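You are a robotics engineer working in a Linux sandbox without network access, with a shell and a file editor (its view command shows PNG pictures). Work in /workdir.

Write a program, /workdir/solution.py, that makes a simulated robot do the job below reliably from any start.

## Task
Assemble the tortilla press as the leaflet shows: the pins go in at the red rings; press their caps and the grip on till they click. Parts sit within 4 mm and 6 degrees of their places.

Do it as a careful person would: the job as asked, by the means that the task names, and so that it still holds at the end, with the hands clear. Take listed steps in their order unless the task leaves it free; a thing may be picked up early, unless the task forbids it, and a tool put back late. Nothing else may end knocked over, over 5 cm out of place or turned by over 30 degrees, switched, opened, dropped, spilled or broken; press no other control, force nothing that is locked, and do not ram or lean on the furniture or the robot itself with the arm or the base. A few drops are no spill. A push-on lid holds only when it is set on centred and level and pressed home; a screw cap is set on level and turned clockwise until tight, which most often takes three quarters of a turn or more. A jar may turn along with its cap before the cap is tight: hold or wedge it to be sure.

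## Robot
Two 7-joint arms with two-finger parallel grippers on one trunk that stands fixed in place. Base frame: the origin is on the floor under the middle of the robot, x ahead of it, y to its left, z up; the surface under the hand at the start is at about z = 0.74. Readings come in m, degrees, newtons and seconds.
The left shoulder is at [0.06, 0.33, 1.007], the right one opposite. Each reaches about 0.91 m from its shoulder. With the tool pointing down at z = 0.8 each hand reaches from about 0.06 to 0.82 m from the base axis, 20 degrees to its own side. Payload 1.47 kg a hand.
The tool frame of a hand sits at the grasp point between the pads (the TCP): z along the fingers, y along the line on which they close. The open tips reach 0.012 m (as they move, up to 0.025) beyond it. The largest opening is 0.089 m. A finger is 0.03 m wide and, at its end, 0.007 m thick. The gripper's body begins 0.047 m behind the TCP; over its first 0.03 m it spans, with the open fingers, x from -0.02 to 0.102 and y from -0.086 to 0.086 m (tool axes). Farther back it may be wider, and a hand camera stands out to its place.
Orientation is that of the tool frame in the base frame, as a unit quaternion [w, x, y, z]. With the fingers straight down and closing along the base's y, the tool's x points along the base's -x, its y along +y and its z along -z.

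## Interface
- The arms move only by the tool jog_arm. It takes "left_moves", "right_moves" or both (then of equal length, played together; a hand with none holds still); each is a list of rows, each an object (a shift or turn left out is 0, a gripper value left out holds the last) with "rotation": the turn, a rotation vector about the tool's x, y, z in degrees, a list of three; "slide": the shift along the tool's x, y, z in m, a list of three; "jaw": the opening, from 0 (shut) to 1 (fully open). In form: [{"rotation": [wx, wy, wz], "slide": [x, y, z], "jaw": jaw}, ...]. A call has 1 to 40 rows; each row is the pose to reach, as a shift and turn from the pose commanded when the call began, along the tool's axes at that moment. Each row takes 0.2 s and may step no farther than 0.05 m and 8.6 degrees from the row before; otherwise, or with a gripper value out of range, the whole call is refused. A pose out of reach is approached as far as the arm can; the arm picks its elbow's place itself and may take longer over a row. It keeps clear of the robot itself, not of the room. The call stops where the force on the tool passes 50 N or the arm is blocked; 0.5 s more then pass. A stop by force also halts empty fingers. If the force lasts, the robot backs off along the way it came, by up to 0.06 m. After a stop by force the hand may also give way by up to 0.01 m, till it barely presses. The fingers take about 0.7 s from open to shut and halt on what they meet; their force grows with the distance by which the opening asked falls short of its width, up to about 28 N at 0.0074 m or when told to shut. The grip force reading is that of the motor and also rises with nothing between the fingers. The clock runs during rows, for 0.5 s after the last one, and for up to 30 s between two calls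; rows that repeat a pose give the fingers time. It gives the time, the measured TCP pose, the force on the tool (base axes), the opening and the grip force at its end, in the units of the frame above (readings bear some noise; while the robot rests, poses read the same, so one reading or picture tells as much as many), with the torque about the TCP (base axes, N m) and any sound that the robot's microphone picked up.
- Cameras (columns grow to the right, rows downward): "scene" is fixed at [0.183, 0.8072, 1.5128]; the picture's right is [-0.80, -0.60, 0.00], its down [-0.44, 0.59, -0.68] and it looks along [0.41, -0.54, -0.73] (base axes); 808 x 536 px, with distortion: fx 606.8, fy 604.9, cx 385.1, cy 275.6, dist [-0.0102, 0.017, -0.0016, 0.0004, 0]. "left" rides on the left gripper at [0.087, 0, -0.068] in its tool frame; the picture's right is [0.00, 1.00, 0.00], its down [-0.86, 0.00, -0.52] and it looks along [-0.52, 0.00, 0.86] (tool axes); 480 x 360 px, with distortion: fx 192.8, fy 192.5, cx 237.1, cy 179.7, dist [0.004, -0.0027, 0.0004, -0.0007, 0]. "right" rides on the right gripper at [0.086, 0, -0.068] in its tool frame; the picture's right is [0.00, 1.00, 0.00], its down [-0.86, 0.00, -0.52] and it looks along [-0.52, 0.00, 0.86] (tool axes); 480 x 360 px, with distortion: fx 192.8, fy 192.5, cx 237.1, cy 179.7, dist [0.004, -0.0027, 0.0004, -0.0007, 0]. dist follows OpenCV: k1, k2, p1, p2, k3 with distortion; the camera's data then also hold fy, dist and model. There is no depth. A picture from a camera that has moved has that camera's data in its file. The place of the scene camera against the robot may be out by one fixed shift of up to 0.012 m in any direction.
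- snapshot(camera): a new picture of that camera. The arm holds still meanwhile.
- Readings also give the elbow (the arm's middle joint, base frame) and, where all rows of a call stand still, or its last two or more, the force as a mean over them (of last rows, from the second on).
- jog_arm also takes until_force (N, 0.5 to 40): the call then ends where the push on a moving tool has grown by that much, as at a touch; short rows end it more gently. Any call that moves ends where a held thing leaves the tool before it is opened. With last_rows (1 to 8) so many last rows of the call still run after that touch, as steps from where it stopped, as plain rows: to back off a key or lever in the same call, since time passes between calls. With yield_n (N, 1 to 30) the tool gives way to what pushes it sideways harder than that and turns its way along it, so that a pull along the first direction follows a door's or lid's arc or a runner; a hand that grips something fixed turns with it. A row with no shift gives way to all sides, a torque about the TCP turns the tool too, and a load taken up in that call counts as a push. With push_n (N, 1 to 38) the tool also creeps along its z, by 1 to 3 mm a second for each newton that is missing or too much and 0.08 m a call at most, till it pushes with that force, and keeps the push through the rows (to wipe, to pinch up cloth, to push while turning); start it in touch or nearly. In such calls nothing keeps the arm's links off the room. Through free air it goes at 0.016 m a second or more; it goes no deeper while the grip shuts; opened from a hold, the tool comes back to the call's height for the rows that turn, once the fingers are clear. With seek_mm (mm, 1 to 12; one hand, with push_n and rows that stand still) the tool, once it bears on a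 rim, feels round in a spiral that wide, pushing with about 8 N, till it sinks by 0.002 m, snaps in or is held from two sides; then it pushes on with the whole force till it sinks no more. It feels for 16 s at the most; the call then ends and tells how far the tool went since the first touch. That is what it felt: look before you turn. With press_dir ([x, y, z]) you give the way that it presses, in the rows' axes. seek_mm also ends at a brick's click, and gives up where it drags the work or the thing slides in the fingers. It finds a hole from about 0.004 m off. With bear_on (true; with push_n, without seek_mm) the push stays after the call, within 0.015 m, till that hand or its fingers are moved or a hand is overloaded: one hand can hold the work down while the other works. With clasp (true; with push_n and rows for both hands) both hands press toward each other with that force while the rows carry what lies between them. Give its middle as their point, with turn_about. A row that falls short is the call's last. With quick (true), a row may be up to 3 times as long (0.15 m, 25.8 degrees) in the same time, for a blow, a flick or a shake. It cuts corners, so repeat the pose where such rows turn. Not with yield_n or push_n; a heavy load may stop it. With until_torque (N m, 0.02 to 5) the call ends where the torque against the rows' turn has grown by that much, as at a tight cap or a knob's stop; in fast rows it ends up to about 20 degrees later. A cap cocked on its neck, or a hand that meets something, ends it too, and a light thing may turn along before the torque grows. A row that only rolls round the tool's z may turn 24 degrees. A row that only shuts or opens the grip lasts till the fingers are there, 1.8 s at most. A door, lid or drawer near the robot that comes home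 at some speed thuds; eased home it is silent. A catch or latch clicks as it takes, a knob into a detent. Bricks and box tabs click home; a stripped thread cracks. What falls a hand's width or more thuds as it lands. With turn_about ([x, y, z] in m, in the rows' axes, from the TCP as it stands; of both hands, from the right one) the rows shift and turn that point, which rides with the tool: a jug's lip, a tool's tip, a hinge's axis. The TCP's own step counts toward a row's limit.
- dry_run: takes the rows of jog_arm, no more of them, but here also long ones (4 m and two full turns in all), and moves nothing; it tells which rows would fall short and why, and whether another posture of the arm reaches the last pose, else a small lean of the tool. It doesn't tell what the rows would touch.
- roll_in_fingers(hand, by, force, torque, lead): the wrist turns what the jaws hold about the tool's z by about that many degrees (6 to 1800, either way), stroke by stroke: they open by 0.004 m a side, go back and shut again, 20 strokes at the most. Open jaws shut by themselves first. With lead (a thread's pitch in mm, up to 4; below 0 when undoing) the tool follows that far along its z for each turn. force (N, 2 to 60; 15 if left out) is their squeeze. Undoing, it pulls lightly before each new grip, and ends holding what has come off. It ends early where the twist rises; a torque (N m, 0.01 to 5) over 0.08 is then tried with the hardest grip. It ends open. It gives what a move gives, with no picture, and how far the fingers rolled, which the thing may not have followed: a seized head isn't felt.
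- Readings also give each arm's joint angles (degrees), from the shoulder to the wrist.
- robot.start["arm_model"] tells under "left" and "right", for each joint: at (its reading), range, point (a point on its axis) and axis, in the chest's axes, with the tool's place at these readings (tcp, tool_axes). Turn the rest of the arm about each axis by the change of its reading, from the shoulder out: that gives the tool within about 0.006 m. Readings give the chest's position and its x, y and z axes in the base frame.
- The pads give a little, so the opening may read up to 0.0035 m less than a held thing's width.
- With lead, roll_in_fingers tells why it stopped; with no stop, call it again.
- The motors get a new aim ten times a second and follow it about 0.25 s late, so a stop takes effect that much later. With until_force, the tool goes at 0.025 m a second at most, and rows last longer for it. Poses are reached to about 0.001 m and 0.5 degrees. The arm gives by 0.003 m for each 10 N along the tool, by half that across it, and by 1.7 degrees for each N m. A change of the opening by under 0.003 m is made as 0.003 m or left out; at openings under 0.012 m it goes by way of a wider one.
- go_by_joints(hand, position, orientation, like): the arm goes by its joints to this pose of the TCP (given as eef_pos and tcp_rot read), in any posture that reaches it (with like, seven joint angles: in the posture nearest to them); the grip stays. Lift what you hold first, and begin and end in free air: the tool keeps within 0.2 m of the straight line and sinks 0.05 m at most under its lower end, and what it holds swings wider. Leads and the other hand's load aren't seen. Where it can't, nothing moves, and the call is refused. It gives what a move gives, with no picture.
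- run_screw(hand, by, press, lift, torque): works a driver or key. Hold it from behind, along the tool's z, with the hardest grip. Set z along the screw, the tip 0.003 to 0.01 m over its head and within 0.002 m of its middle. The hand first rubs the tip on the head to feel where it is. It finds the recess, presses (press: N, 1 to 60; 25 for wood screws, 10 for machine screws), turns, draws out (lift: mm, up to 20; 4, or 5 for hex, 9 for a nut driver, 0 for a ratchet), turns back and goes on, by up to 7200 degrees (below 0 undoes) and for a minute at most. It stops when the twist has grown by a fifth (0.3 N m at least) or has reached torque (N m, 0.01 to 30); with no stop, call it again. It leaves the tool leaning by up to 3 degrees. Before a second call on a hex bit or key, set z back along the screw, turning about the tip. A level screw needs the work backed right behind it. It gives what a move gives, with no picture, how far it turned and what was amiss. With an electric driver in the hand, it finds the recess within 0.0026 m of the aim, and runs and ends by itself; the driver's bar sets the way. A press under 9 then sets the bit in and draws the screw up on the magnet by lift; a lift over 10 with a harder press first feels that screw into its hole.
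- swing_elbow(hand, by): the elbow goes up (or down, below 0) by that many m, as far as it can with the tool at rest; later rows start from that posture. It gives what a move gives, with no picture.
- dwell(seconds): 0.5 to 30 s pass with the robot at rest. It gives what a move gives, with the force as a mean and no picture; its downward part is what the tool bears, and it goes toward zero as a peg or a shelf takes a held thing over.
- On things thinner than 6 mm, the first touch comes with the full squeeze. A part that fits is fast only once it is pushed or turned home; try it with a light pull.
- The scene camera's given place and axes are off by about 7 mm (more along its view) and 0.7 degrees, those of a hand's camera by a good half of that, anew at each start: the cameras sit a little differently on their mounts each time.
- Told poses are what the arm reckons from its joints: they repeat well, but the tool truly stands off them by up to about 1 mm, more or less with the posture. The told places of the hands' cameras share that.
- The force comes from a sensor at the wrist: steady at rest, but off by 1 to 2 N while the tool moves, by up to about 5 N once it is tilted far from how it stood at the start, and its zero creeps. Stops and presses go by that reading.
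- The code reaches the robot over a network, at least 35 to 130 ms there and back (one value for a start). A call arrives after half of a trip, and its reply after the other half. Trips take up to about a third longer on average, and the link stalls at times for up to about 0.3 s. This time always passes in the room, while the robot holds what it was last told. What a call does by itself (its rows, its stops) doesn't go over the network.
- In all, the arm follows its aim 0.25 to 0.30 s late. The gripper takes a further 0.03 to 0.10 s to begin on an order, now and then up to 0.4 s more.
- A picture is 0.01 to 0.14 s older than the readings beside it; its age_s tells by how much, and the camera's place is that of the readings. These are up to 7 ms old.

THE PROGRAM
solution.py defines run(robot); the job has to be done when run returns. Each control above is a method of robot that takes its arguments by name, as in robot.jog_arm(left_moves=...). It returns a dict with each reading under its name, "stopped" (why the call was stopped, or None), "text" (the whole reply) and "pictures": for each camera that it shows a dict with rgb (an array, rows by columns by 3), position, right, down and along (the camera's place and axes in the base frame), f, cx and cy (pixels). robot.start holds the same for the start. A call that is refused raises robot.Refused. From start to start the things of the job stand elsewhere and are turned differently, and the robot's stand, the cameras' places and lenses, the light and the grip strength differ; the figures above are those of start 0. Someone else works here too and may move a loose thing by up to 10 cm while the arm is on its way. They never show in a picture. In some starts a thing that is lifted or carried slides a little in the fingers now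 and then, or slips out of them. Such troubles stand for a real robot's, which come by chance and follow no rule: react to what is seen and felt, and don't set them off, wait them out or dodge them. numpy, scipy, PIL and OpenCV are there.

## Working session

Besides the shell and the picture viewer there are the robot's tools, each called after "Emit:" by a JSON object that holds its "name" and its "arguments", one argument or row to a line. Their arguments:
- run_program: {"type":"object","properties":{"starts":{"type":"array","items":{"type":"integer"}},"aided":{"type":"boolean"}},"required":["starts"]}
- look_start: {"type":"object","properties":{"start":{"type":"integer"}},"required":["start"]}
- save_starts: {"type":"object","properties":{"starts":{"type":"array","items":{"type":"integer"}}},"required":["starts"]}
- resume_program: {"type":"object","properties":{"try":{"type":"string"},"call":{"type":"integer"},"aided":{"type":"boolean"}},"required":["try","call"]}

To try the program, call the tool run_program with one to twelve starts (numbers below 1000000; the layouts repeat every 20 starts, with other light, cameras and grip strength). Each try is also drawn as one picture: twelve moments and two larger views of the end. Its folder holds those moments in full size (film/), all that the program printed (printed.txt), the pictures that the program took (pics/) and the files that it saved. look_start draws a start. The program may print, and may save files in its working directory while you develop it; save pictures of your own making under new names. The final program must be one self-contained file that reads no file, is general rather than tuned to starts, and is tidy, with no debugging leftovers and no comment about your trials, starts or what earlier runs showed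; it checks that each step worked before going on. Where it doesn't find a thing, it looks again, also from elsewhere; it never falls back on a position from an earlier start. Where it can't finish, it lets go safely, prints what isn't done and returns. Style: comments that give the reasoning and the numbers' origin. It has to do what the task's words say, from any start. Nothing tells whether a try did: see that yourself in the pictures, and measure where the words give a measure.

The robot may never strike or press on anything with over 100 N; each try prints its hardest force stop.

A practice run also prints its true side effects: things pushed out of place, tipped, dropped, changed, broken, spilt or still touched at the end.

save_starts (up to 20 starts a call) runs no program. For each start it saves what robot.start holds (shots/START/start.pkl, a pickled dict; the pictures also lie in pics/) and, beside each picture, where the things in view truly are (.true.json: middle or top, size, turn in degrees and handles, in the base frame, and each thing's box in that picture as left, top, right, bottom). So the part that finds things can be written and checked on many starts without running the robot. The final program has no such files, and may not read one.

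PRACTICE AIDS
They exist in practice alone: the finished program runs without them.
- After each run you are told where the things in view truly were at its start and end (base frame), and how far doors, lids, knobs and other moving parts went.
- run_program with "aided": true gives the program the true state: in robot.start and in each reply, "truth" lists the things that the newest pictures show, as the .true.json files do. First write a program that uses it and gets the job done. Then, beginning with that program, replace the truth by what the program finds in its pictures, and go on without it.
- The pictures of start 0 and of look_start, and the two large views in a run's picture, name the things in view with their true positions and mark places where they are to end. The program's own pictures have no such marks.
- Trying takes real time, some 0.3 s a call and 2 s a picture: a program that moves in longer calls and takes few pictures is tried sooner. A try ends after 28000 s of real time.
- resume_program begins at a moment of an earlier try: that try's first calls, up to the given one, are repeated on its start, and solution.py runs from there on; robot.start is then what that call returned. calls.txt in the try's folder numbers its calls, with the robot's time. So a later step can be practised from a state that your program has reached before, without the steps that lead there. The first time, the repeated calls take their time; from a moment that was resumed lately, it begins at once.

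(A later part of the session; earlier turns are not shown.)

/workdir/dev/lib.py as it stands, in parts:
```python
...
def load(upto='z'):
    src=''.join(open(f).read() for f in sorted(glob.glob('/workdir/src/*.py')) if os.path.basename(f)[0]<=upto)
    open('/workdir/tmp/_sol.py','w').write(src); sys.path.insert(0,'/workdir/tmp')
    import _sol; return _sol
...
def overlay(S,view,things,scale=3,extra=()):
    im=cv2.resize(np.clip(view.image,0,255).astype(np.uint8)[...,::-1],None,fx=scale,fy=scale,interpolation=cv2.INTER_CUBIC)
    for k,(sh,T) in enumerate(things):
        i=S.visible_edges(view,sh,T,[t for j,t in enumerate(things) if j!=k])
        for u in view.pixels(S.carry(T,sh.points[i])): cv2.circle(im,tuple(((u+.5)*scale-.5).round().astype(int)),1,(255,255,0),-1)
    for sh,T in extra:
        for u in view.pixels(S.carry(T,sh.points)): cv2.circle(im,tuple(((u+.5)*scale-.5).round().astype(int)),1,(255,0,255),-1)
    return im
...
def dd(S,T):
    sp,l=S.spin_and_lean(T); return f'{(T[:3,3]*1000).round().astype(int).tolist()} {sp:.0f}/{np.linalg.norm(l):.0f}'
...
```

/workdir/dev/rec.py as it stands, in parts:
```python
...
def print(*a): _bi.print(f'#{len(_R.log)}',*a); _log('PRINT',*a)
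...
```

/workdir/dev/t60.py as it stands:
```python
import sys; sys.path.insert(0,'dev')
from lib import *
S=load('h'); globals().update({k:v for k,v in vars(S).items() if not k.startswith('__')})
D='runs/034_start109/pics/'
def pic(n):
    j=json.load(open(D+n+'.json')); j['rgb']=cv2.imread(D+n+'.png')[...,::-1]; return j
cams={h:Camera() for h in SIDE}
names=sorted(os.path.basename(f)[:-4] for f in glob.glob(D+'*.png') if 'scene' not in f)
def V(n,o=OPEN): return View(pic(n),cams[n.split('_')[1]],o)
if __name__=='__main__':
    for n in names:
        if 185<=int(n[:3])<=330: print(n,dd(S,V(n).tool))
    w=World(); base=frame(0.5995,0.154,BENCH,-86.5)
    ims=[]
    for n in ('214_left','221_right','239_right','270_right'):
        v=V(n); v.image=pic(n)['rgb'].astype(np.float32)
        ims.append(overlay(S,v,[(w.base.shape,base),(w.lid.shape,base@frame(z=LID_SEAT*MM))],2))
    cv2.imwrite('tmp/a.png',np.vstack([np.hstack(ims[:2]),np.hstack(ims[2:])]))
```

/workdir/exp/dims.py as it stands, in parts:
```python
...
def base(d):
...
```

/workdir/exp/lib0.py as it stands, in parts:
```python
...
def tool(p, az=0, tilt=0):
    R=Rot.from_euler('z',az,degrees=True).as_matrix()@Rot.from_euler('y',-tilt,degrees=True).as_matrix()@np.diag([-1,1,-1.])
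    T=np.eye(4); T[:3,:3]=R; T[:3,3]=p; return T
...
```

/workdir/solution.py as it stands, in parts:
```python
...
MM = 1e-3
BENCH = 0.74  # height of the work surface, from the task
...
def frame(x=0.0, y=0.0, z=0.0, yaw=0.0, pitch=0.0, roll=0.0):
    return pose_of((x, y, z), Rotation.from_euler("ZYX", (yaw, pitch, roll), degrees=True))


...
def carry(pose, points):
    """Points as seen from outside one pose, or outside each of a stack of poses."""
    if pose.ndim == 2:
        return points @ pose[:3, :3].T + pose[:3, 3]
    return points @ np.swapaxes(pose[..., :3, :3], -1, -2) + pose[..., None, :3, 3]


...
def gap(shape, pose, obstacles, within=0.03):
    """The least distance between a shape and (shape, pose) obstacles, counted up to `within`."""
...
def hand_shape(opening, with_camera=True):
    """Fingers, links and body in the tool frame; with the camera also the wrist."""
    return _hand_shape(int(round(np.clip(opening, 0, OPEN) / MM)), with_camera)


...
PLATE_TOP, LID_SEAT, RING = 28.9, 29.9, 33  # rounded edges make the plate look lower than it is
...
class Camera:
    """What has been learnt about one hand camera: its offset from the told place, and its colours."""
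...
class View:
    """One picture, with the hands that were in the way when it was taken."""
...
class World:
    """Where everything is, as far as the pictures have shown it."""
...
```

View /workdir/tmp/a.png

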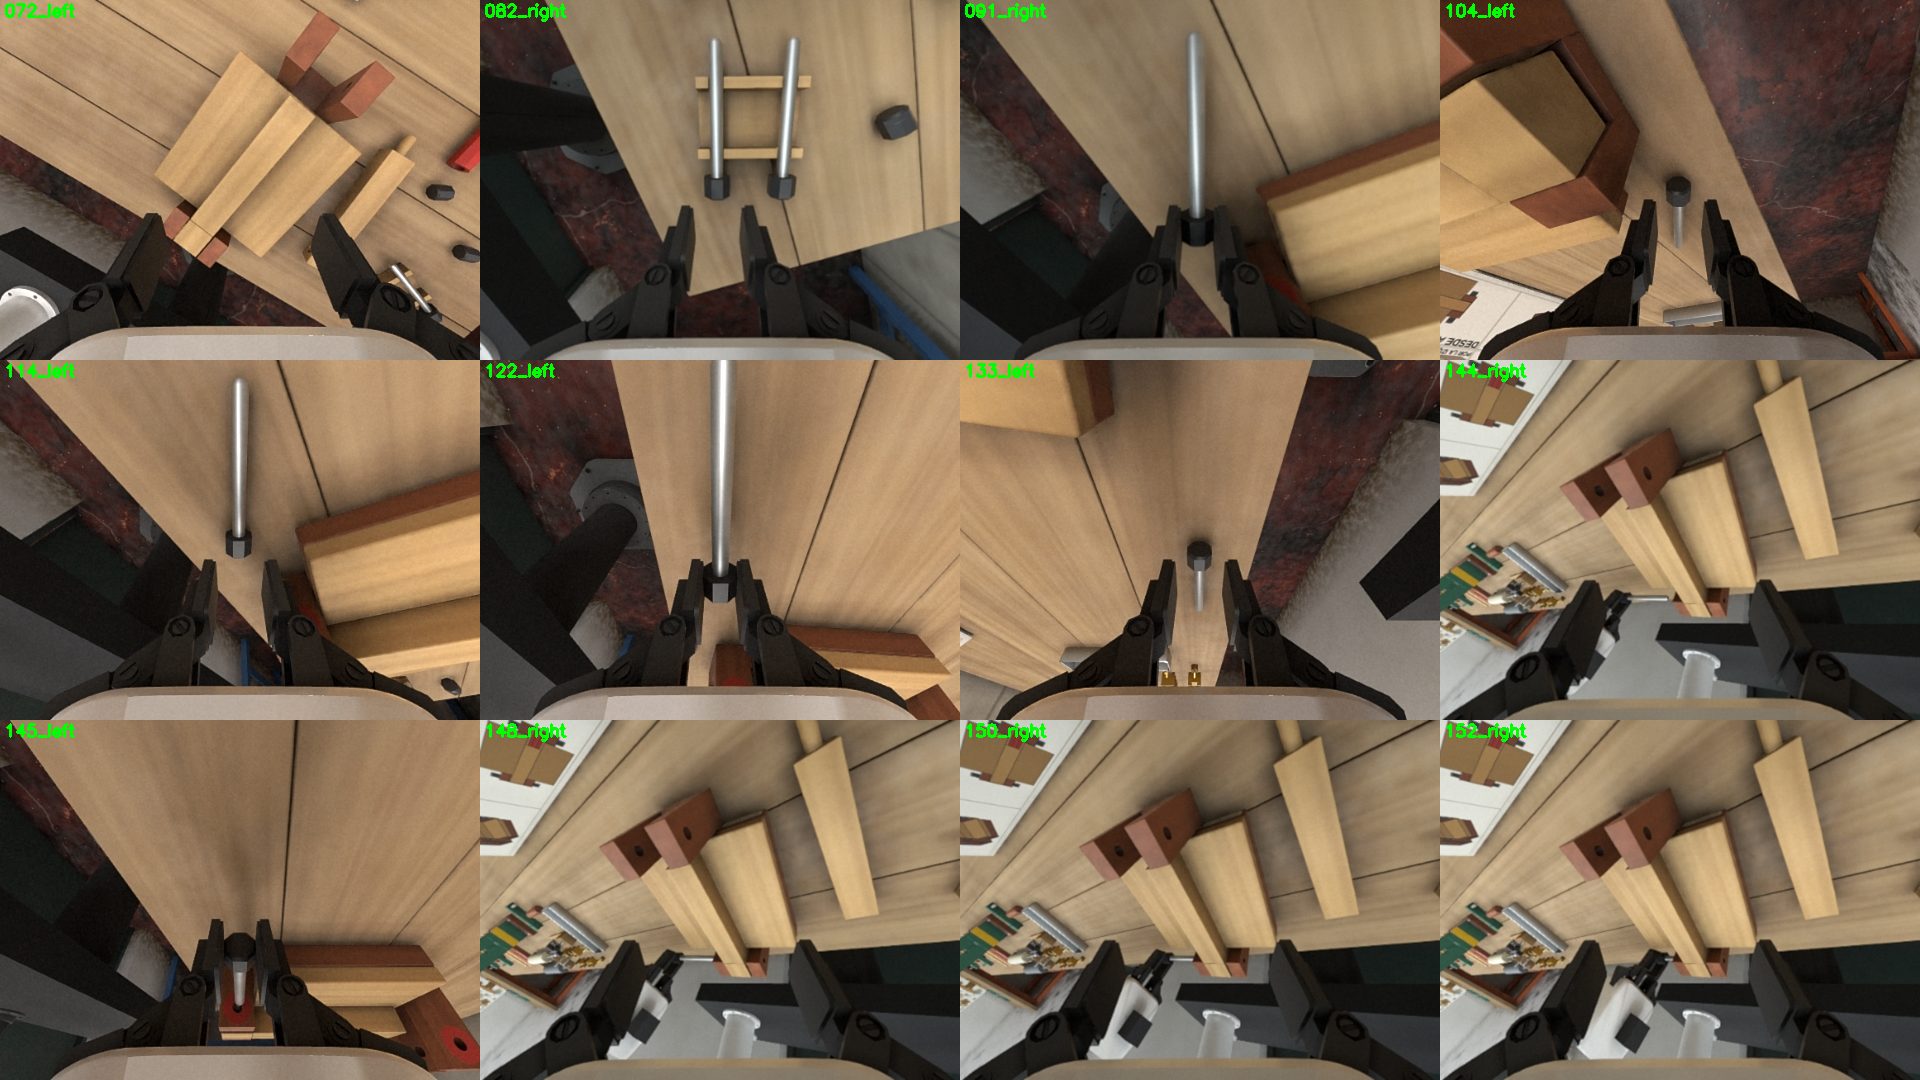

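```bash
cd /workdir && cat runs/039_start121/pics/104_left.json | head -60; grep -n "^BUMP\|^ROOM\|^CLEAR\|def hand_shape" solution.py; sed -n '/^def hand_shape/,/^$/p' solution.py; sed -n '/    def take(/,/^$/p' solution.py; cat dev/t63.py | head -40
```

```text
{"position": [0.3698, 0.1249, 0.8652], "right": [-0.8662, 0.4998, -0.0016], "down": [0.3663, 0.637, 0.6783], "along": [0.3401, 0.5869, -0.7348], "f": 192.8, "cx": 237.1, "cy": 179.7, "fy": 192.5, "dist": [0.004, -0.0027, 0.0004, -0.0007, 0], "model": "radial", "age_s": 0.137}245:def hand_shape(opening, with_camera=True):
def hand_shape(opening, with_camera=True):
    """Fingers, links and body in the tool frame; with the camera also the wrist."""
    return _hand_shape(int(round(np.clip(opening, 0, OPEN) / MM)), with_camera)

import sys; sys.path.insert(0,'dev')
from t60 import *
# survey of 034/109 from its saved pictures, with and without the ring test
def survey(rings):
    class R: start={**{f'{h}_tcp_rot':[0,0,1,0] for h in SIDE},**{f'{h}_eef_pos':V('000_'+h).tool[:3,3] for h in SIDE},**{f'{h}_width':OPEN for h in SIDE},**{f'{h}_force':[0,0,0] for h in SIDE},**{f'{h}_joint angles':[0]*7 for h in SIDE},'pictures':{h:pic('000_'+h) for h in SIDE}}
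    job=Assembly(R); w=job.world
    if not rings: w.right_way_round=lambda p,v:(print('  search gave',round(heading(p[:,0]))),p)[1]
    park=lambda h:(hand_shape(OPEN),tool_at((0.4,0.52*SIDE[h],1.0),130*SIDE[h]))
    views=[View(pic(n),job.cameras[n[4:]],OPEN,park(OTHER[n[4:]])) for n in names[2:8]]
    job.sweep=lambda:views; job.survey()
    print(rings,errors(S,w,109),w.base.front_known)
    for h in SIDE: u=untwist(job.cameras[h].offset); print('  ',h,(u[:3]*1000).round(2),np.degrees(u[3:]).round(2))
    return job
if __name__=='__main__':
    survey(False); job=survey(True)
    pickle.dump({h:(c.offset,c.wood) for h,c in job.cameras.items()},open('tmp/c109.pkl','wb'))
```

```bash
cd /workdir && grep -n "BUMP" solution.py; sed -n '/^class Handler/,/^class Assembly/p' solution.py | sed -n 1,260p
```

```text
1650:TOUCH, BUMP = 4.0, 10.0
1699:        if self.feel(hand, waypoints, BUMP, opening):
1949:        self.feel(hand, [self.arms.tool[hand] @ HOVER], BUMP)
1995:        self.feel(hand, [self.arms.tool[hand] @ HOVER], BUMP)
2266:        self.feel(hand, [shifted(self.arms.tool[hand], -0.02 * way)], BUMP)
class Handler:
    """Looks, moves and handles parts, and keeps the world up to date with all of it."""

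    def __init__(self, robot):
        self.robot, self.arms, self.world = robot, Arms(robot), World()
        self.planner = Planner(self.world, self.arms)
        self.cameras = {hand: Camera() for hand in SIDE}
        self.latest = {hand: self.view_of(hand, robot.start) for hand in SIDE}
        self.busy = set()  # hands that must stay where they are while the other one moves
        self.sweeps = 0

    def held(self, hand):
        return next((part for part in self.world.parts if part.hand == hand), None)

    def body(self, hand):
        return hand_shape(self.arms.opening[hand]), self.arms.tool[hand]

    def view_of(self, hand, reply):
        return View(reply["pictures"][hand], self.cameras[hand], self.arms.opening[hand], self.body(OTHER[hand]))

    def look(self, hand):
        view = self.latest[hand] = self.view_of(hand, self.robot.snapshot(camera=hand))
        self.arms.tool[hand] = view.tool
        self.track()
        return view

    def track(self):
        """Carry the held parts along with the hands, and notice when the jaws have closed on nothing."""
        for hand in SIDE:
            part = self.held(hand)
            if part:
                self.world.put(part, self.arms.tool[hand] @ inv(part.grasp))
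                if self.arms.opening[hand] < part.width - 6 * MM:
                    part.hand = None
                    if part is not self.world.base:
                        part.pose, part.fallen = None, True
                    raise Setback(f"the {part.name} slipped out of the fingers")

    def feel(self, hand, waypoints, force, opening=None, pace=0.02):
        """Move until the force has grown by so much. Returns whether the move was cut short."""
        stopped = self.arms.follow(hand, waypoints, opening, pace, until_force=force)
        self.track()
        return stopped is not None

    def creep(self, hand, waypoints, opening=None):
        """Move among the things, where nothing should be touched."""
        if self.feel(hand, waypoints, BUMP, opening):
            self.arms.failed[hand].append(waypoints[-1])
            raise Setback(f"the {hand} hand met something on its way")

    def clearance(self, hand, tool, opening):
        """The least gap that the hand and its load would have at a pose."""
        part = self.held(hand)
        obstacles = self.world.obstacles(part) + [self.body(OTHER[hand])]
        least = gap(hand_shape(opening), tool, obstacles)
        return min(least, gap(part.shape, tool @ inv(part.grasp), obstacles)) if part else least

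    def aloft(self, hand, tool):
        """A pose raised until the hand and its load are at the cruising height."""
        part, corners = self.held(hand), hand_shape(self.arms.opening[hand]).corners
        if part:
            corners = np.vstack([corners, carry(inv(part.grasp), part.shape.corners)])
        return shifted(tool, UP * max(0, CRUISE - carry(tool, corners)[:, 2].min()))

    def route(self, hand, goal, opening, onward):
        """A clear way at the cruising height to above the goal: direct, higher, or nearer the robot.

        A wrist that has been stretched out straight may have turned over; it then has to spin the contrary way.
        """
        start, top = self.arms.tool[hand], self.aloft(hand, goal)
        least = min(0.015, *(self.clearance(hand, end, opening) - MM for end in (start, top)))
        back = unit((shoulder(hand) - (start + top)[:3, 3] / 2) * (1, 1, 0))
        turned_over = abs(self.arms.roll[hand] - posture(hand, start)[1]) > 30
        for contrary in (False, True)[:1 + turned_over]:
            for inward, upward in ((0, 0), (0.05, 0.02), (0.1, 0.05), (0.18, 0.08)):
                ends = (shifted(end, inward * back + upward * UP) for end in (start, top))
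                path = [self.aloft(hand, pose) for pose in self.arms.arc(hand, *ends, contrary)] + [top]
                if (all(self.clearance(hand, pose, opening) > least for pose in path)
                        and self.arms.reaches(hand, path + [goal, *onward])):
                    return path
        return None

    def travel(self, hand, goal, opening=None, onward=()):
        """Go up, across and down to a pose from which the `onward` ones are in reach."""
        if OTHER[hand] not in self.busy:
            self.clear_away(OTHER[hand])
        self.fly(hand, goal, opening, onward)

    def fly(self, hand, goal, opening=None, onward=()):
        distance, angle = apart(self.arms.tool[hand], goal)
        if distance > 0.03 or angle > 15:
            self.straight(hand, self.aloft(hand, self.arms.tool[hand]))
            widest = max(self.arms.opening[hand], opening or 0)
            path = self.route(hand, goal, widest, onward)
            if path is None:
                self.arms.raise_elbow(hand)
                path = self.route(hand, goal, widest, onward)
            if path is None:
                self.arms.failed[hand] += list(onward) or [goal]
                raise Setback(f"the {hand} arm finds no way to where it is needed")
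            stopped = self.arms.follow(hand, path, opening)
            self.track()
            if stopped:
                raise Setback(f"the {hand} arm was stopped on its way")
        self.straight(hand, goal, opening)

    def straight(self, hand, goal, opening=None):
        distance, angle = apart(self.arms.tool[hand], goal)
        if distance > 2 * MM or angle > 1 or (opening is not None and abs(opening - self.arms.opening[hand]) > 4 * MM):
            self.creep(hand, [goal], opening)

    def park(self, hand):
        """Take a hand out of the way, to its own side, with its last joint in mid-range."""
        spot = tool_at((0.4, 0.52 * SIDE[hand], 1.0), 130 * SIDE[hand])
        if apart(self.arms.tool[hand], spot)[0] > 0.02:
            self.fly(hand, spot)
            self.arms.reset_posture(hand)

    def clear_away(self, hand):
        """Park a hand, even if the other arm is in its way or one of its joints is wound to the end."""
        with contextlib.suppress(Setback):
            return self.park(hand)
        with contextlib.suppress(Setback):
            self.park(OTHER[hand])
            return self.park(hand)
        # Going by the joints, the tool may sink by 50 mm.
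        self.creep(hand, [shifted(self.aloft(hand, self.arms.tool[hand]), 0.07 * UP)])
        self.arms.reset_posture(hand)
        return self.park(hand)

    def observe(self, points, distance, rays, coming=()):
        """Picture some points with a free hand: if possible from that far and along one of the `rays`.

        The hand also keeps clear of the poses to which the other one is `coming`.
        """
        hands = [hand for hand in SIDE if hand not in self.busy and not self.held(hand)]
        leans = [(0, 0)] + [size * frame(yaw=way)[:2, 0] for size in (20, 40) for way in range(0, 360, 45)]
        turns = np.array([tool_at((0, 0, 0), spin, lean) for spin in range(0, 360, 30) for lean in leans])
        # The points may come in mid-picture, or 20 degrees above or below it.
        aims = [carry(TOLD_MOUNT, distance * scale * unit(np.array([0, down, 1])))
                for scale in (1, 1.3, 1.7) for down in (-0.36, 0, 0.36)]
        tools = np.vstack([shifted(turns, points.mean(0) - turns[:, :3, :3] @ aim) for aim in aims])
        sights = points.mean(0) - (tools @ TOLD_MOUNT)[:, :3, 3]
        costs = 8 * (1 - (unit(sights) @ unit(np.array(rays)).T).max(1)) + 2 * (norm(sights, axis=1) / distance - 1)
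        costs = np.tile(costs, (len(hands), 1))
        for table, hand in zip(costs, hands):
            table += self.planner.effort(hand, tools) + norm(tools[:, :3, 3] - self.arms.tool[hand][:3, 3], axis=1)
            table += np.abs(posture(hand, tools)[1] - self.arms.roll[hand]) / 400
            if OTHER[hand] not in hands:
                table += 3 * np.max([crowding(hand, tools, pose) for pose in (self.arms.tool[OTHER[hand]], *coming)], 0)

        def outlook(side, k):
            hand = hands[side]
            fixed = [] if OTHER[hand] in hands else [self.body(OTHER[hand])]
            if gap(hand_shape(OPEN), tools[k], self.world.obstacles() + fixed) < 0.025:
                return np.inf, None
            shown = self.latest[hand].moved(tools[k], fixed).shows(points, self.world.things()).mean()
            return 3 * (1 - shown), (hand, tools[k])

        choice = cheapest(costs, outlook)[1]
        if choice is None:
            raise Setback("there is no place to look from")
        self.travel(*choice, OPEN)
        return self.look(choice[0])

    def inspect(self, part, ray=-UP):
        """A picture that a part fills well, of the sides that face upward."""
        points = part.shape.points[part.shape.rank < 120 / len(part.shape.rank)]
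        size = norm(part.shape.high - part.shape.low)
        return self.observe(carry(part.pose, points) + 3 * MM * UP, 0.14 + 0.35 * size, [ray])

    def look_about(self, part, ray):
        """A picture of all within 0.1 m of where a part last was, from high enough to clear it."""
        place = (*part.last_pose[:2, 3], BENCH + (0.05 if part.fallen else 0.01))
        return self.observe(rod([(0, 200)], 12, axis=2) + place, 0.27, [ray])

    def sweep(self):
        """Picture the bench from three sides with each free hand, from 0.28 m above it.

        Each time the hands stand elsewhere, a little higher and turned another way.
        """
        views, (aside, rise, turn) = [], np.multiply((0.06, 0.03, -35), (0, 1, -1, 0.5)[self.sweeps % 4])
        self.sweeps += 1
        for hand, stops in (("left", ((0.62, 0.38, 90), (0.60, 0.30, 180), (0.58, 0.25, 270))),
                            ("right", ((0.62, -0.1, -90), (0.64, -0.1, -180), (0.58, -0.03, -270)))):
            for x, y, spin in stops if hand not in self.busy and not self.held(hand) else ():
                tools = [tool_at((x - back, y + aside * SIDE[hand], 0.95 + abs(rise)), spin + turn * SIDE[hand])
                         for back in (0, 0.05, 0.1, 0.15)]
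                tool = next((t for t in tools if gap(hand_shape(OPEN), t, self.world.room) > 0.02), tools[-1])
                with contextlib.suppress(Setback):  # a view that cannot be had is left out
                    self.travel(hand, tool, OPEN)
                    views.append(self.look(hand))
        return views

    def survey(self):
        """Learn the cameras' offsets and colours, the room, and where the parts lie."""
        world, views = self.world, list(self.latest.values())
        for view in views:
            learn_wood([view])
        world.map_room(views)
        views += self.sweep()
        for camera in self.cameras.values():
            calibrate_on_fingers([view for view in views if view.camera is camera])
            learn_wood([view for view in views if view.camera is camera])
        world.map_room(views)
        # Until the cameras are calibrated their views disagree, so each part is first fitted in one.
        calibrate_on_parts([part for part in world.parts[:4] if world.search(part, views, 1)], views)
        world.take_stock(views)
        calibrate_on_parts([part for part in world.parts[:6] if part.pose is not None], views)

    def hunt(self, part):
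        """Look for a part round its last place, from two sides, and then all over the bench."""
        views, ray = [], -UP
        for _ in range(0 if part.last_pose is None else 2):
            with contextlib.suppress(Setback):
                views.append(self.look_about(part, ray))
                # Views from two sides agree only on a part that lies as it should.
                if self.world.recognise(part, views[-1:] if part.fallen else views):
                    return True
                ray = unit(views[-1].eye - part.last_pose[:3, 3]) * (1, 1, 0) - UP
        views += self.sweep()
        return self.world.recognise(part, views) or (part.fallen and self.world.search(part, views, 1))

    def locate(self, part):
        """Find a part again, and if it fell, see from three sides how it has come to lie."""
        def from_three_sides(picture):
            views = []
            for ray in ((0, 0, -1), (0.6, 0.6, -1), (0.6, -0.6, -1)):
                with contextlib.suppress(Setback):
                    views.append(picture(part, ray))
            return views

        # The lid and the lever do not roll away, but they may lie tilted on the press, where no colour shows them.
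        if part.fallen and part.kind.nose:
            if self.world.find_fallen(part, from_three_sides(self.look_about), 0.035, CONVINCING):
                return
        found = self.hunt(part)
        if found and part.fallen:
            found = self.world.find_fallen(part, from_three_sides(self.inspect), 0.012, FAIR)
        if not found:
            if part.fallen and part.kind.nose and part.glimpse is not None:  # next time, look for it tilted there
                part.last_pose = shifted(part.last_pose, part.glimpse - part.last_pose[:3, 3])
            part.pose = None if part is not self.world.base else part.pose
            raise Setback(f"the {part.name} is not to be found")

    def find_front(self, part):
        """Look at a part until its nose shows or, from low down, its bore.

        If neither does, the front is the end that the looks taken together speak for.
        """
        evidence = 0
        for look in range(4 if part in self.world.caps else 2):
            ahead = part.pose[:3, 0]
            view = self.inspect(part, -UP if part.kind.nose else -ahead * (1, 1, 0) - 0.7 * UP)
            fit, pose, turned, signs = self.world.front_signs(part, view)
            if not fit and not look:
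                self.locate(part)
                raise Setback(f"the {part.name} is not where it was")
            if not fit:
                break
```

```bash
cd /workdir && cat dev/t60.py; sed -n 215,250p solution.py; sed -n '/^class Planner/,/^class Handler/p' solution.py | sed -n 1,200p
```

```text
import sys; sys.path.insert(0,'dev')
from lib import *
S=load('h'); globals().update({k:v for k,v in vars(S).items() if not k.startswith('__')})
D='runs/034_start109/pics/'
def pic(n):
    j=json.load(open(D+n+'.json')); j['rgb']=cv2.imread(D+n+'.png')[...,::-1]; return j
cams={h:Camera() for h in SIDE}
names=sorted(os.path.basename(f)[:-4] for f in glob.glob(D+'*.png') if 'scene' not in f)
def V(n,o=OPEN): return View(pic(n),cams[n.split('_')[1]],o)
if __name__=='__main__':
    for n in names:
        if 185<=int(n[:3])<=330: print(n,dd(S,V(n).tool))
    w=World(); base=frame(0.5995,0.154,BENCH,-86.5)
    ims=[]
    for n in ('214_left','221_right','239_right','270_right'):
        v=V(n); v.image=pic(n)['rgb'].astype(np.float32)
        ims.append(overlay(S,v,[(w.base.shape,base),(w.lid.shape,base@frame(z=LID_SEAT*MM))],2))
    cv2.imwrite('tmp/a.png',np.vstack([np.hstack(ims[:2]),np.hstack(ims[2:])]))
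# All dimensions were measured on pictures of the parts and of the gripper, taken from many sides.

OPEN = 0.089  # largest opening
PAD_HALF_WIDTH, PAD_LENGTH, PAD_THICKNESS = 14.8, 38, 7.4
# The told place of either hand camera in its tool frame (picture right, down, along).
TOLD_MOUNT = twist(np.array([0.0866, 0, -0.0679, -0.4259, -0.4262, 1.5286]))


def tip_reach(opening):
    """How far the fingertips stand beyond the TCP: they swing on 55 mm links, 12 mm when open."""
    return (12 + np.sqrt(55 ** 2 - (opening / MM / 2 - 9) ** 2) - 42.04) * MM


@lru_cache(maxsize=None)
def _hand_shape(millimetres, with_camera):
    tip, y, x = tip_reach(millimetres * MM) / MM, millimetres / 2, PAD_HALF_WIDTH
    root = tip - PAD_LENGTH
    solids = [box((-20, 20), (-50, 50), (-47, -80))]
    for k in (1, -1):
        solids += [box((-x, x), (k * y, k * (y + PAD_THICKNESS)), (tip, root)),
                   box((-10, 10), (k * y, k * (y + 11.5)), (tip - 12, root)),
                   np.vstack([box((-17, 17), (k * y, k * (y + 17)), (root, -60)),
                              box((-17, 17), (k * (y + 42),), (root - 18, -60))])]
    if with_camera:
        solids += [np.vstack([box((-20, 20), (-50, 50), (-80,)), box((-42, 42), (-52, 52), (-110, -170))]),
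                   rod([(-300, 104), (-170, 104)], 8, axis=2),
                   np.vstack([box((65, 115), (-25, 25), (-52, -105)), box((30,), (-12, 12), (-130, -150))])]
    return Shape(solids, spacing=6 * MM)


def hand_shape(opening, with_camera=True):
    """Fingers, links and body in the tool frame; with the camera also the wrist."""
    return _hand_shape(int(round(np.clip(opening, 0, OPEN) / MM)), with_camera)


class Pinch:
class Planner:
    """Chooses hands, grasps and places. Costs are near 0 for what is easy, and 1 or more for what is hard."""

    def __init__(self, world, arms):
        self.world, self.arms = world, arms
        self.first_station = None

    def effort(self, hand, tools):
        """The strain of working at these poses, and of coming down to them from the cruising height."""
        costs = np.full(tools.shape[:-2], np.inf)
        steep = tools[..., 2, 2] < -0.5
        above = tools[steep] @ HOVER
        above[:, 2, 3] = np.maximum(above[:, 2, 3], CRUISE + 0.03)
        costs[steep] = np.maximum(self.arms.strain(hand, tools[steep]), self.arms.strain(hand, above))
        return costs

    def props(self, seat, face, short=0.0):
        """The clear poses in which shut fingertips can push a face home from `short` of it, and their costs."""
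        _, pose, half_height = face
        pose = self.world.base.pose @ pose
        poses, costs = fingertip_poses(half_height)
        obstacles = self.world.obstacles(*(part for part, _, _ in seat.faces))
        gaps = [min(gap(hand_shape(0), pose @ frame(-back) @ tips, obstacles, 0.01)
                    for back in (0, short, short + LEAD_IN)) for tips in poses]
        return pose @ poses, costs + tightness(np.array(gaps))

    def prop_costs(self, hand, props, other_tools):
        poses, costs = props
        return costs + self.effort(hand, poses) + crowding(hand, poses, other_tools[..., None, :, :])

    def tip_costs(self, front, back=None):
        """A table over the hand at the front face, its poses there, and the other hand's at the back."""
        costs = np.array([front[1] + self.effort(hand, front[0]) for hand in SIDE])
        if back is None:
            return costs
        return costs[..., None] + [self.prop_costs(OTHER[hand], back, front[0]) for hand in SIDE]

    def goal_for(self, seat):
        home, run_in = seat.anchor.pose @ seat.home, -seat.way * seat.stops[0]
        if not seat.axial:
            return Goal(home[None], run_in)
        # A pin or a cap may lie on any of its eight flats, so every roll about its axis is tried.
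        poses = np.array([home @ frame(roll=roll) for roll in range(0, 360, 15)])
        ahead = np.array([seat.part.shape.high[0] + 10 * MM, 0, 0])
        return Goal(poses, run_in, ahead, self.props(seat, seat.faces[1]) if seat.snaps else None)

    def goal_costs(self, goal, grasps):
        """A table over hands, the goal's poses and the grasps."""
        tools = goal.poses[:, None] @ grasps
        costs = np.array([np.maximum(self.effort(hand, tools), self.effort(hand, shifted(tools, goal.run_in)))
                          for hand in SIDE])
        costs += reaching_over(-unit(goal.run_in))[:, None, None] + np.reshape(goal.after, (-1, 1))
        if goal.sight is not None:
            _, down, along = carry(inv(grasps @ TOLD_MOUNT), goal.sight[None])[:, 0].T
            costs[..., (down > 0.6 * along) | (down < -0.75 * along)] = np.inf
        if goal.props is not None:
            for table, hand in zip(costs, SIDE):
                able = np.isfinite(table)
                table[able] += self.prop_costs(OTHER[hand], goal.props, tools[able]).min(-1, initial=np.inf)
        return costs

    def transfer(self, part, start, goal, limit=np.inf):
        """The best way to take a part from `start` to a goal: its cost, and (hand, grasp, width, end).

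        A part that is already held keeps its hand and grasp.
        """
        obstacles = self.world.obstacles(part, *self.world.riders(part, start))
        if part.hand:
            typical, options = part.grasp[None], [(part.width, part.grasp[None], np.zeros(1))]
            taking = np.array([[0 if hand == part.hand else np.inf] for hand in SIDE])
        else:
            typical, options = grasps_of(part.kind)
            taking = np.array([self.effort(hand, start @ typical) for hand in SIDE])

        def leaving(width, pose):
            """Tests, as (hand's shape, part's pose, way back, obstacles), for the open hand's way to or from it."""
            around = obstacles + [(rider.shape, at) for rider, at in self.world.riders(part, pose).items()]
            return [(hand_shape(width), pose, back, around) for back in (np.eye(4), HALF_HOVER, HOVER)]

        def best_offset(direction, tests):
            width, grasps, costs = options[direction]
            tests = tests + [(hand_shape(width + 14 * MM), np.eye(4), np.eye(4), [(part.shape, np.eye(4))])]
            tests += [] if part.hand else leaving(width + SPARE, start)
            hoped = np.where(np.isfinite(costs), 0.0, np.inf)
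            for shape, pose, back, things in tests:
                able = np.isfinite(hoped)
                hoped[able] = np.maximum(hoped[able], tightness(corner_gaps(shape, pose @ grasps[able] @ back, things)))

            def exactly(k):
                least = min(gap(shape, pose @ grasps[k] @ back, things, 0.006) for shape, pose, back, things in tests)
                return tightness(least) - hoped[k], grasps[k]

            return cheapest(costs + hoped, exactly, slack=0.2)

        @lru_cache(maxsize=None)
        def can_take(direction):
            return best_offset(direction, [])[1] is not None

        def outcome(side, end, direction):
            if not can_take(direction):
                return np.inf, None
            width, end = options[direction][0], goal.poses[end]
            run_in = [(hand_shape(width), shifted(end, k * goal.run_in), np.eye(4), obstacles) for k in (0, 0.5, 1)]
            # To let go the hand needs no margin, since a light touch does no harm then.
            cost, grasp = best_offset(direction, run_in + leaving(width + RELEASE - 2 * MARGIN, end))
            return cost, (list(SIDE)[side], grasp, width, end)

        return cheapest(taking[:, None] + self.goal_costs(goal, typical), outcome, limit, slack=0.6)

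    def free_poses(self, part, tilt=0.0):
        """Poses in which a part can be laid on bare bench, with room for the fingers round it."""
        lying = frame(pitch=tilt) @ part.kind.outlines[0][0][0]
        height = BENCH - carry(lying, part.shape.corners)[:, 2].min()
        poses = np.array([frame(0, 0, height, yaw) @ lying for yaw in range(0, 360, 30)])
        places = PLAN[::12, ::12][self.world.bare[::12, ::12] > 0.03]
        poses = np.vstack([shifted(poses, (x, y, 0)) for x, y in places] or [poses[:0]])
        points = carry(poses, np.vstack([part.shape.corners, part.kind.inside]))
        free = (read_plan(self.world.inland, points) > 0.04) & (read_plan(self.world.bare, points) > 0.01)
        poses, things = poses[free.all(1)], self.world.things(part)
        poses = poses[corner_gaps(part.shape, poses, things, 0.03) >= 0.03]
        # A long part could still lie right across a small one.
        edges = np.vstack([carry(pose, shape.points[::4]) for shape, pose in things])
        return poses[part.shape.near(carry(inv(poses), edges), 0.03).min(-1) >= 0.03]

    def into_open(self, part):
        """A transfer to a free place near by, if possible one where it is easily taken again, or None.

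        The hand cannot lean far enough to lay an upended part flat: tipped 12 degrees past its balance, it falls over.
        """
        length, _, height = part.shape.high - part.shape.low
        toppling = part.upended and not part.hand
        tilt = toppling * np.sign(part.pose[2, 0]) * (12 - heading(np.array([height, length])))
        stages = self.free_poses(part, tilt)
        stages = stages[np.argsort(norm(stages[:, :3, 3] - part.pose[:3, 3], axis=1))[:360]]
        again = stages[:, None] @ frame(pitch=-tilt) @ grasps_of(part.kind)[0]
        after = np.min([self.effort(hand, again) for hand in SIDE], (0, 2), initial=4)
        if part in self.world.caps:
            stages, after = np.vstack([stages @ frame(roll=roll) for roll in (0, 45, 90, 135)]), np.tile(after, 4)
        return self.transfer(part, part.pose, Goal(stages, 0.03 * UP, after=after))[1]

    def first_leg(self, part, goal):
        """The transfer to make now, or None if the part cannot be pinched, and whether it ends at the goal.

        A stop on the bench lets the other hand take over, or the same one take the part another way.
        """
        if part.upended:
            return self.into_open(part), False
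        direct, plan = self.transfer(part, part.pose, goal)
        detour = 1.5  # the cost put on handling a part twice
        if direct > detour + 1.5 and (goal.sight is not None or plan is None):
            typical, stages = grasps_of(part.kind)[0], self.free_poses(part)
            there = np.array([self.effort(hand, stages[:, None] @ typical) for hand in SIDE])
            taking = np.array([self.effort(hand, part.pose @ typical) for hand in SIDE])
            legs = [(there + ends[:, None]).min((0, 2)) for ends in (taking, self.goal_costs(goal, typical).min(1))]
            tried = itertools.count()

            def both_legs(k):
                if next(tried) > 25:
                    return np.inf, None
                first, leg = self.transfer(part, part.pose, Goal(stages[k][None], 0.03 * UP), legs[0][k] + 2)
                second, onward = self.transfer(part, stages[k], goal, legs[1][k] + 2)
                return (first + second - legs[0][k] - legs[1][k] if leg and onward else np.inf), leg

            way = norm(stages[:, :3, 3] - part.pose[:3, 3], axis=1)
            leg = cheapest(legs[0] + legs[1] + way + detour, both_legs, direct - 0.6, slack=1.5)[1]
            if leg:
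                return leg, False
        if plan:
            return plan, True
        leg = self.into_open(part)
        if leg and gap(part.shape, part.pose, self.world.things(part)) > 0.025:
            raise Setback(f"there is no way to bring the {part.name} to its place")
        return leg, False

    def way_out(self, part):
        """How shut fingertips can slide a part into the open or into reach: (hand, pose on its top, shift), or None."""
        things = self.world.things(part) + self.world.room[1:]
        corners = carry(part.pose, part.shape.corners)

        def room(shift):
            on_bench = read_plan(self.world.inland, corners + shift).min() > 0.02
            gaps = sum(gap(part.shape, shifted(part.pose, share * shift), things) for share in (0.3, 1))
            # An upright hand works with ease up to x = 0.7; leaning, the fingertips reach 0.15 m farther.
            return gaps - 0.4 * max(0, (corners + shift)[:, 0].mean() - 0.7) - (not on_bench)

        shift = max([0.04 * frame(yaw=way)[:3, 0] for way in range(0, 360, 30)], key=room)
        if room(shift) < room(0) + 0.005 or corners[:, 2].min() > BENCH + 0.005:
            return None
        top = (*(part.pose @ part.kind.pinches[0].pose)[:2, 3], corners[:, 2].max())
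        tools = np.array([tool_at((0, 0, 0), spin, (0, -lean)) for spin in range(0, 360, 30) for lean in (0, 20, 40)])
        lowest = [tips[tips[:, 2] < tips[:, 2].min() + MM].mean(0) for tips in carry(tools, hand_shape(0).corners)]
        tools = shifted(tools, top - np.array(lowest))

        def clear(side, k):
            least = min(gap(hand_shape(0), shifted(tools[k], share * shift), things) for share in (0, 0.5, 1))
            return tightness(least), (list(SIDE)[side], tools[k], shift)

        return cheapest(np.array([self.effort(hand, tools) for hand in SIDE]), clear)[1]

    def step_effort(self, base, seat):
```

```bash
cd /workdir && grep -n "^HOVER\|^HALF_HOVER\|^MARGIN\|^SPARE\|^RELEASE\|def tightness" -A2 solution.py | head -30; cat > dev/t70.py <<'E'
import sys; sys.path.insert(0,'dev')
from lib import *
S=load('h'); globals().update({k:v for k,v in vars(S).items() if not k.startswith('__')})
D='runs/039_start121/pics/'
def pic(n):
    j=json.load(open(D+n+'.json')); j['rgb']=cv2.imread(D+n+'.png')[...,::-1]; return j
v=View(pic('104_left'),Camera(),0.036)
w=World(); base=frame(0.558,0.111,BENCH,83)
things=[(w.base.shape,base),(w.lid.shape,base@frame(z=LID_SEAT*MM))]
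print(dd(S,v.tool))
for d in np.arange(0,0.07,0.01):
    t=v.tool@frame(z=d)
    print(round(d,3),[round(1e3*gap(hand_shape(0.036),t,[th]),1) for th in things],'lowest',round(1e3*(carry(t,hand_shape(0.036).corners)[:,2].min()-BENCH),1))
v.image=pic('104_left')['rgb'].astype(np.float32)
cv2.imwrite('tmp/a.png',overlay(S,v,things,2))
E
python dev/t70.py; sed -n '/    def pick(/,/^$/p;/    def grasp(/,/^$/p;/    def seize(/,/^$/p' solution.py; sed -n 1905,1965p solution.py
```

```text
1290:SPARE, RELEASE = 9 * MM, 5 * MM  # the jaws open this much wider than a part, to take it and to leave it
1291:MARGIN = 1.5 * MM  # the least clearance: the told poses and the fits are each good to about 1 mm
1292:HALF_HOVER, HOVER = frame(z=-20 * MM), frame(z=-45 * MM)  # the latter has the grasp point in mid-picture
1293-LEAD_IN = 23 * MM  # fingertips that are to bear on a face start this far from it
1294-CRUISE = BENCH + 0.135  # what travels stays 24 mm over the tall posts, wherever they may have been put
--
1386:def tightness(gaps):
1387-    """A cost for small clearances."""
1388-    return np.where(gaps < MARGIN, np.inf, 0.6 * ramp(gaps, 6 * MM, MARGIN) ** 2)
[419, 210, 816] 60/12
0.0 [np.float64(10.7), np.float64(20.6)] lowest 49.3
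0.01 [np.float64(7.4), np.float64(16.6)] lowest 39.5
0.02 [np.float64(4.6), np.float64(16.4)] lowest 29.7
0.03 [np.float64(1.0), np.float64(16.4)] lowest 19.9
0.04 [np.float64(0.9), np.float64(12.5)] lowest 10.1
0.05 [np.float64(1.4), np.float64(6.3)] lowest 0.3
0.06 [np.float64(1.3), np.float64(-1.0)] lowest -9.5
0.07 [np.float64(1.6), np.float64(-6.3)] lowest -19.3
    def pick(self, part, hand, grasp, width):
        """Hover over a part, measure it afresh, and take it."""
        planned = part.pose
        self.travel(hand, planned @ grasp @ HOVER, width + SPARE, [planned @ grasp])
        if not self.world.recognise(part, [self.look(hand)]):
            self.arms.failed[hand].append(planned @ grasp)  # perhaps it is only hard to see from here
            self.locate(part)
            raise Setback(f"the {part.name} was not where it had been")
        distance, angle = apart(planned, part.pose)
        if distance > 0.008 or angle > 12:
            raise Setback(f"the {part.name} has moved")
        part.front_known = True
        self.creep(hand, [part.pose @ grasp @ HOVER, part.pose @ grasp])
        self.arms.set_jaw(hand, 0)
        # The reading may be up to 3.5 mm under the width.
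        if not -5 * MM < self.arms.opening[hand] - width < 2.5 * MM:
            self.let_go(hand, width)
            part.pose = None if part.fallen else part.pose
            raise Setback(f"the fingers missed the {part.name}")
        # The pads centre and square the part; only what lies in their plane stays as it was.
        slip = untwist(inv(grasp) @ inv(part.pose) @ self.arms.tool[hand]) * (1, 0, 1, 0, 1, 0)
        part.hand, part.grasp, part.width, part.origin = hand, grasp @ twist(slip), width, part.pose
        part.fallen = False
        self.track()

            ahead = part.pose[:3, 0]
            view = self.inspect(part, -UP if part.kind.nose else -ahead * (1, 1, 0) - 0.7 * UP)
            fit, pose, turned, signs = self.world.front_signs(part, view)
            if not fit and not look:
                self.locate(part)
                raise Setback(f"the {part.name} is not where it was")
            if not fit:
                break
            evidence = signs + abs(evidence) * (pose[:3, 0] @ ahead)
            self.world.put(part, pose if evidence > 0 else turned)
            if (abs(signs) if part.kind.nose else signs) > PLAIN:
                break
        part.front_known = True

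    def pick(self, part, hand, grasp, width):
        """Hover over a part, measure it afresh, and take it."""
        planned = part.pose
        self.travel(hand, planned @ grasp @ HOVER, width + SPARE, [planned @ grasp])
        if not self.world.recognise(part, [self.look(hand)]):
            self.arms.failed[hand].append(planned @ grasp)  # perhaps it is only hard to see from here
            self.locate(part)
            raise Setback(f"the {part.name} was not where it had been")
        distance, angle = apart(planned, part.pose)
        if distance > 0.008 or angle > 12:
            raise Setback(f"the {part.name} has moved")
        part.front_known = True
        self.creep(hand, [part.pose @ grasp @ HOVER, part.pose @ grasp])
        self.arms.set_jaw(hand, 0)
        # The reading may be up to 3.5 mm under the width.
        if not -5 * MM < self.arms.opening[hand] - width < 2.5 * MM:
            self.let_go(hand, width)
            part.pose = None if part.fallen else part.pose
            raise Setback(f"the fingers missed the {part.name}")
        # The pads centre and square the part; only what lies in their plane stays as it was.
        slip = untwist(inv(grasp) @ inv(part.pose) @ self.arms.tool[hand]) * (1, 0, 1, 0, 1, 0)
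        part.hand, part.grasp, part.width, part.origin = hand, grasp @ twist(slip), width, part.pose
        part.fallen = False
        self.track()

    def let_go(self, hand, width):
        part = self.held(hand)
        if part:
            part.hand = None
        self.arms.set_jaw(hand, max(width, self.arms.opening[hand]) + RELEASE)
        self.feel(hand, [self.arms.tool[hand] @ HOVER], BUMP)

    def check_hold(self, part, view):
        """Measure how a part sits in the fingers: as it was taken, unless it has plainly slid."""
        tool = self.arms.tool[part.hand]
        told = 0.2 if view.camera is self.cameras[part.hand] else 1.5  # the two arms disagree a little
        droop = 7 if part in self.world.pins else 0.7  # only a pin is held far from its centre of mass
        firm, loose = (spread(part.pose, tool @ frame(z=0.015), (slide, told, slide), (told / 3, turn, told / 3))
                       for slide, turn in ((1.5, droop), (8, 12)))
        fit, pose = self.world.refit(part, part.pose, [view], firm, loose)
        if fit > FAIR:
            part.pose, part.grasp = pose, inv(pose) @ tool

    def check_sag(self, part):
        """From the side, a part that has slid far down the pads may look as if it had not; its own hand can tell."""
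        view, tool = self.look(part.hand), self.arms.tool[part.hand]
        errors = spread(part.pose, tool @ frame(z=0.015), (4, 1.5, 4), (1, 6, 0.5))
```

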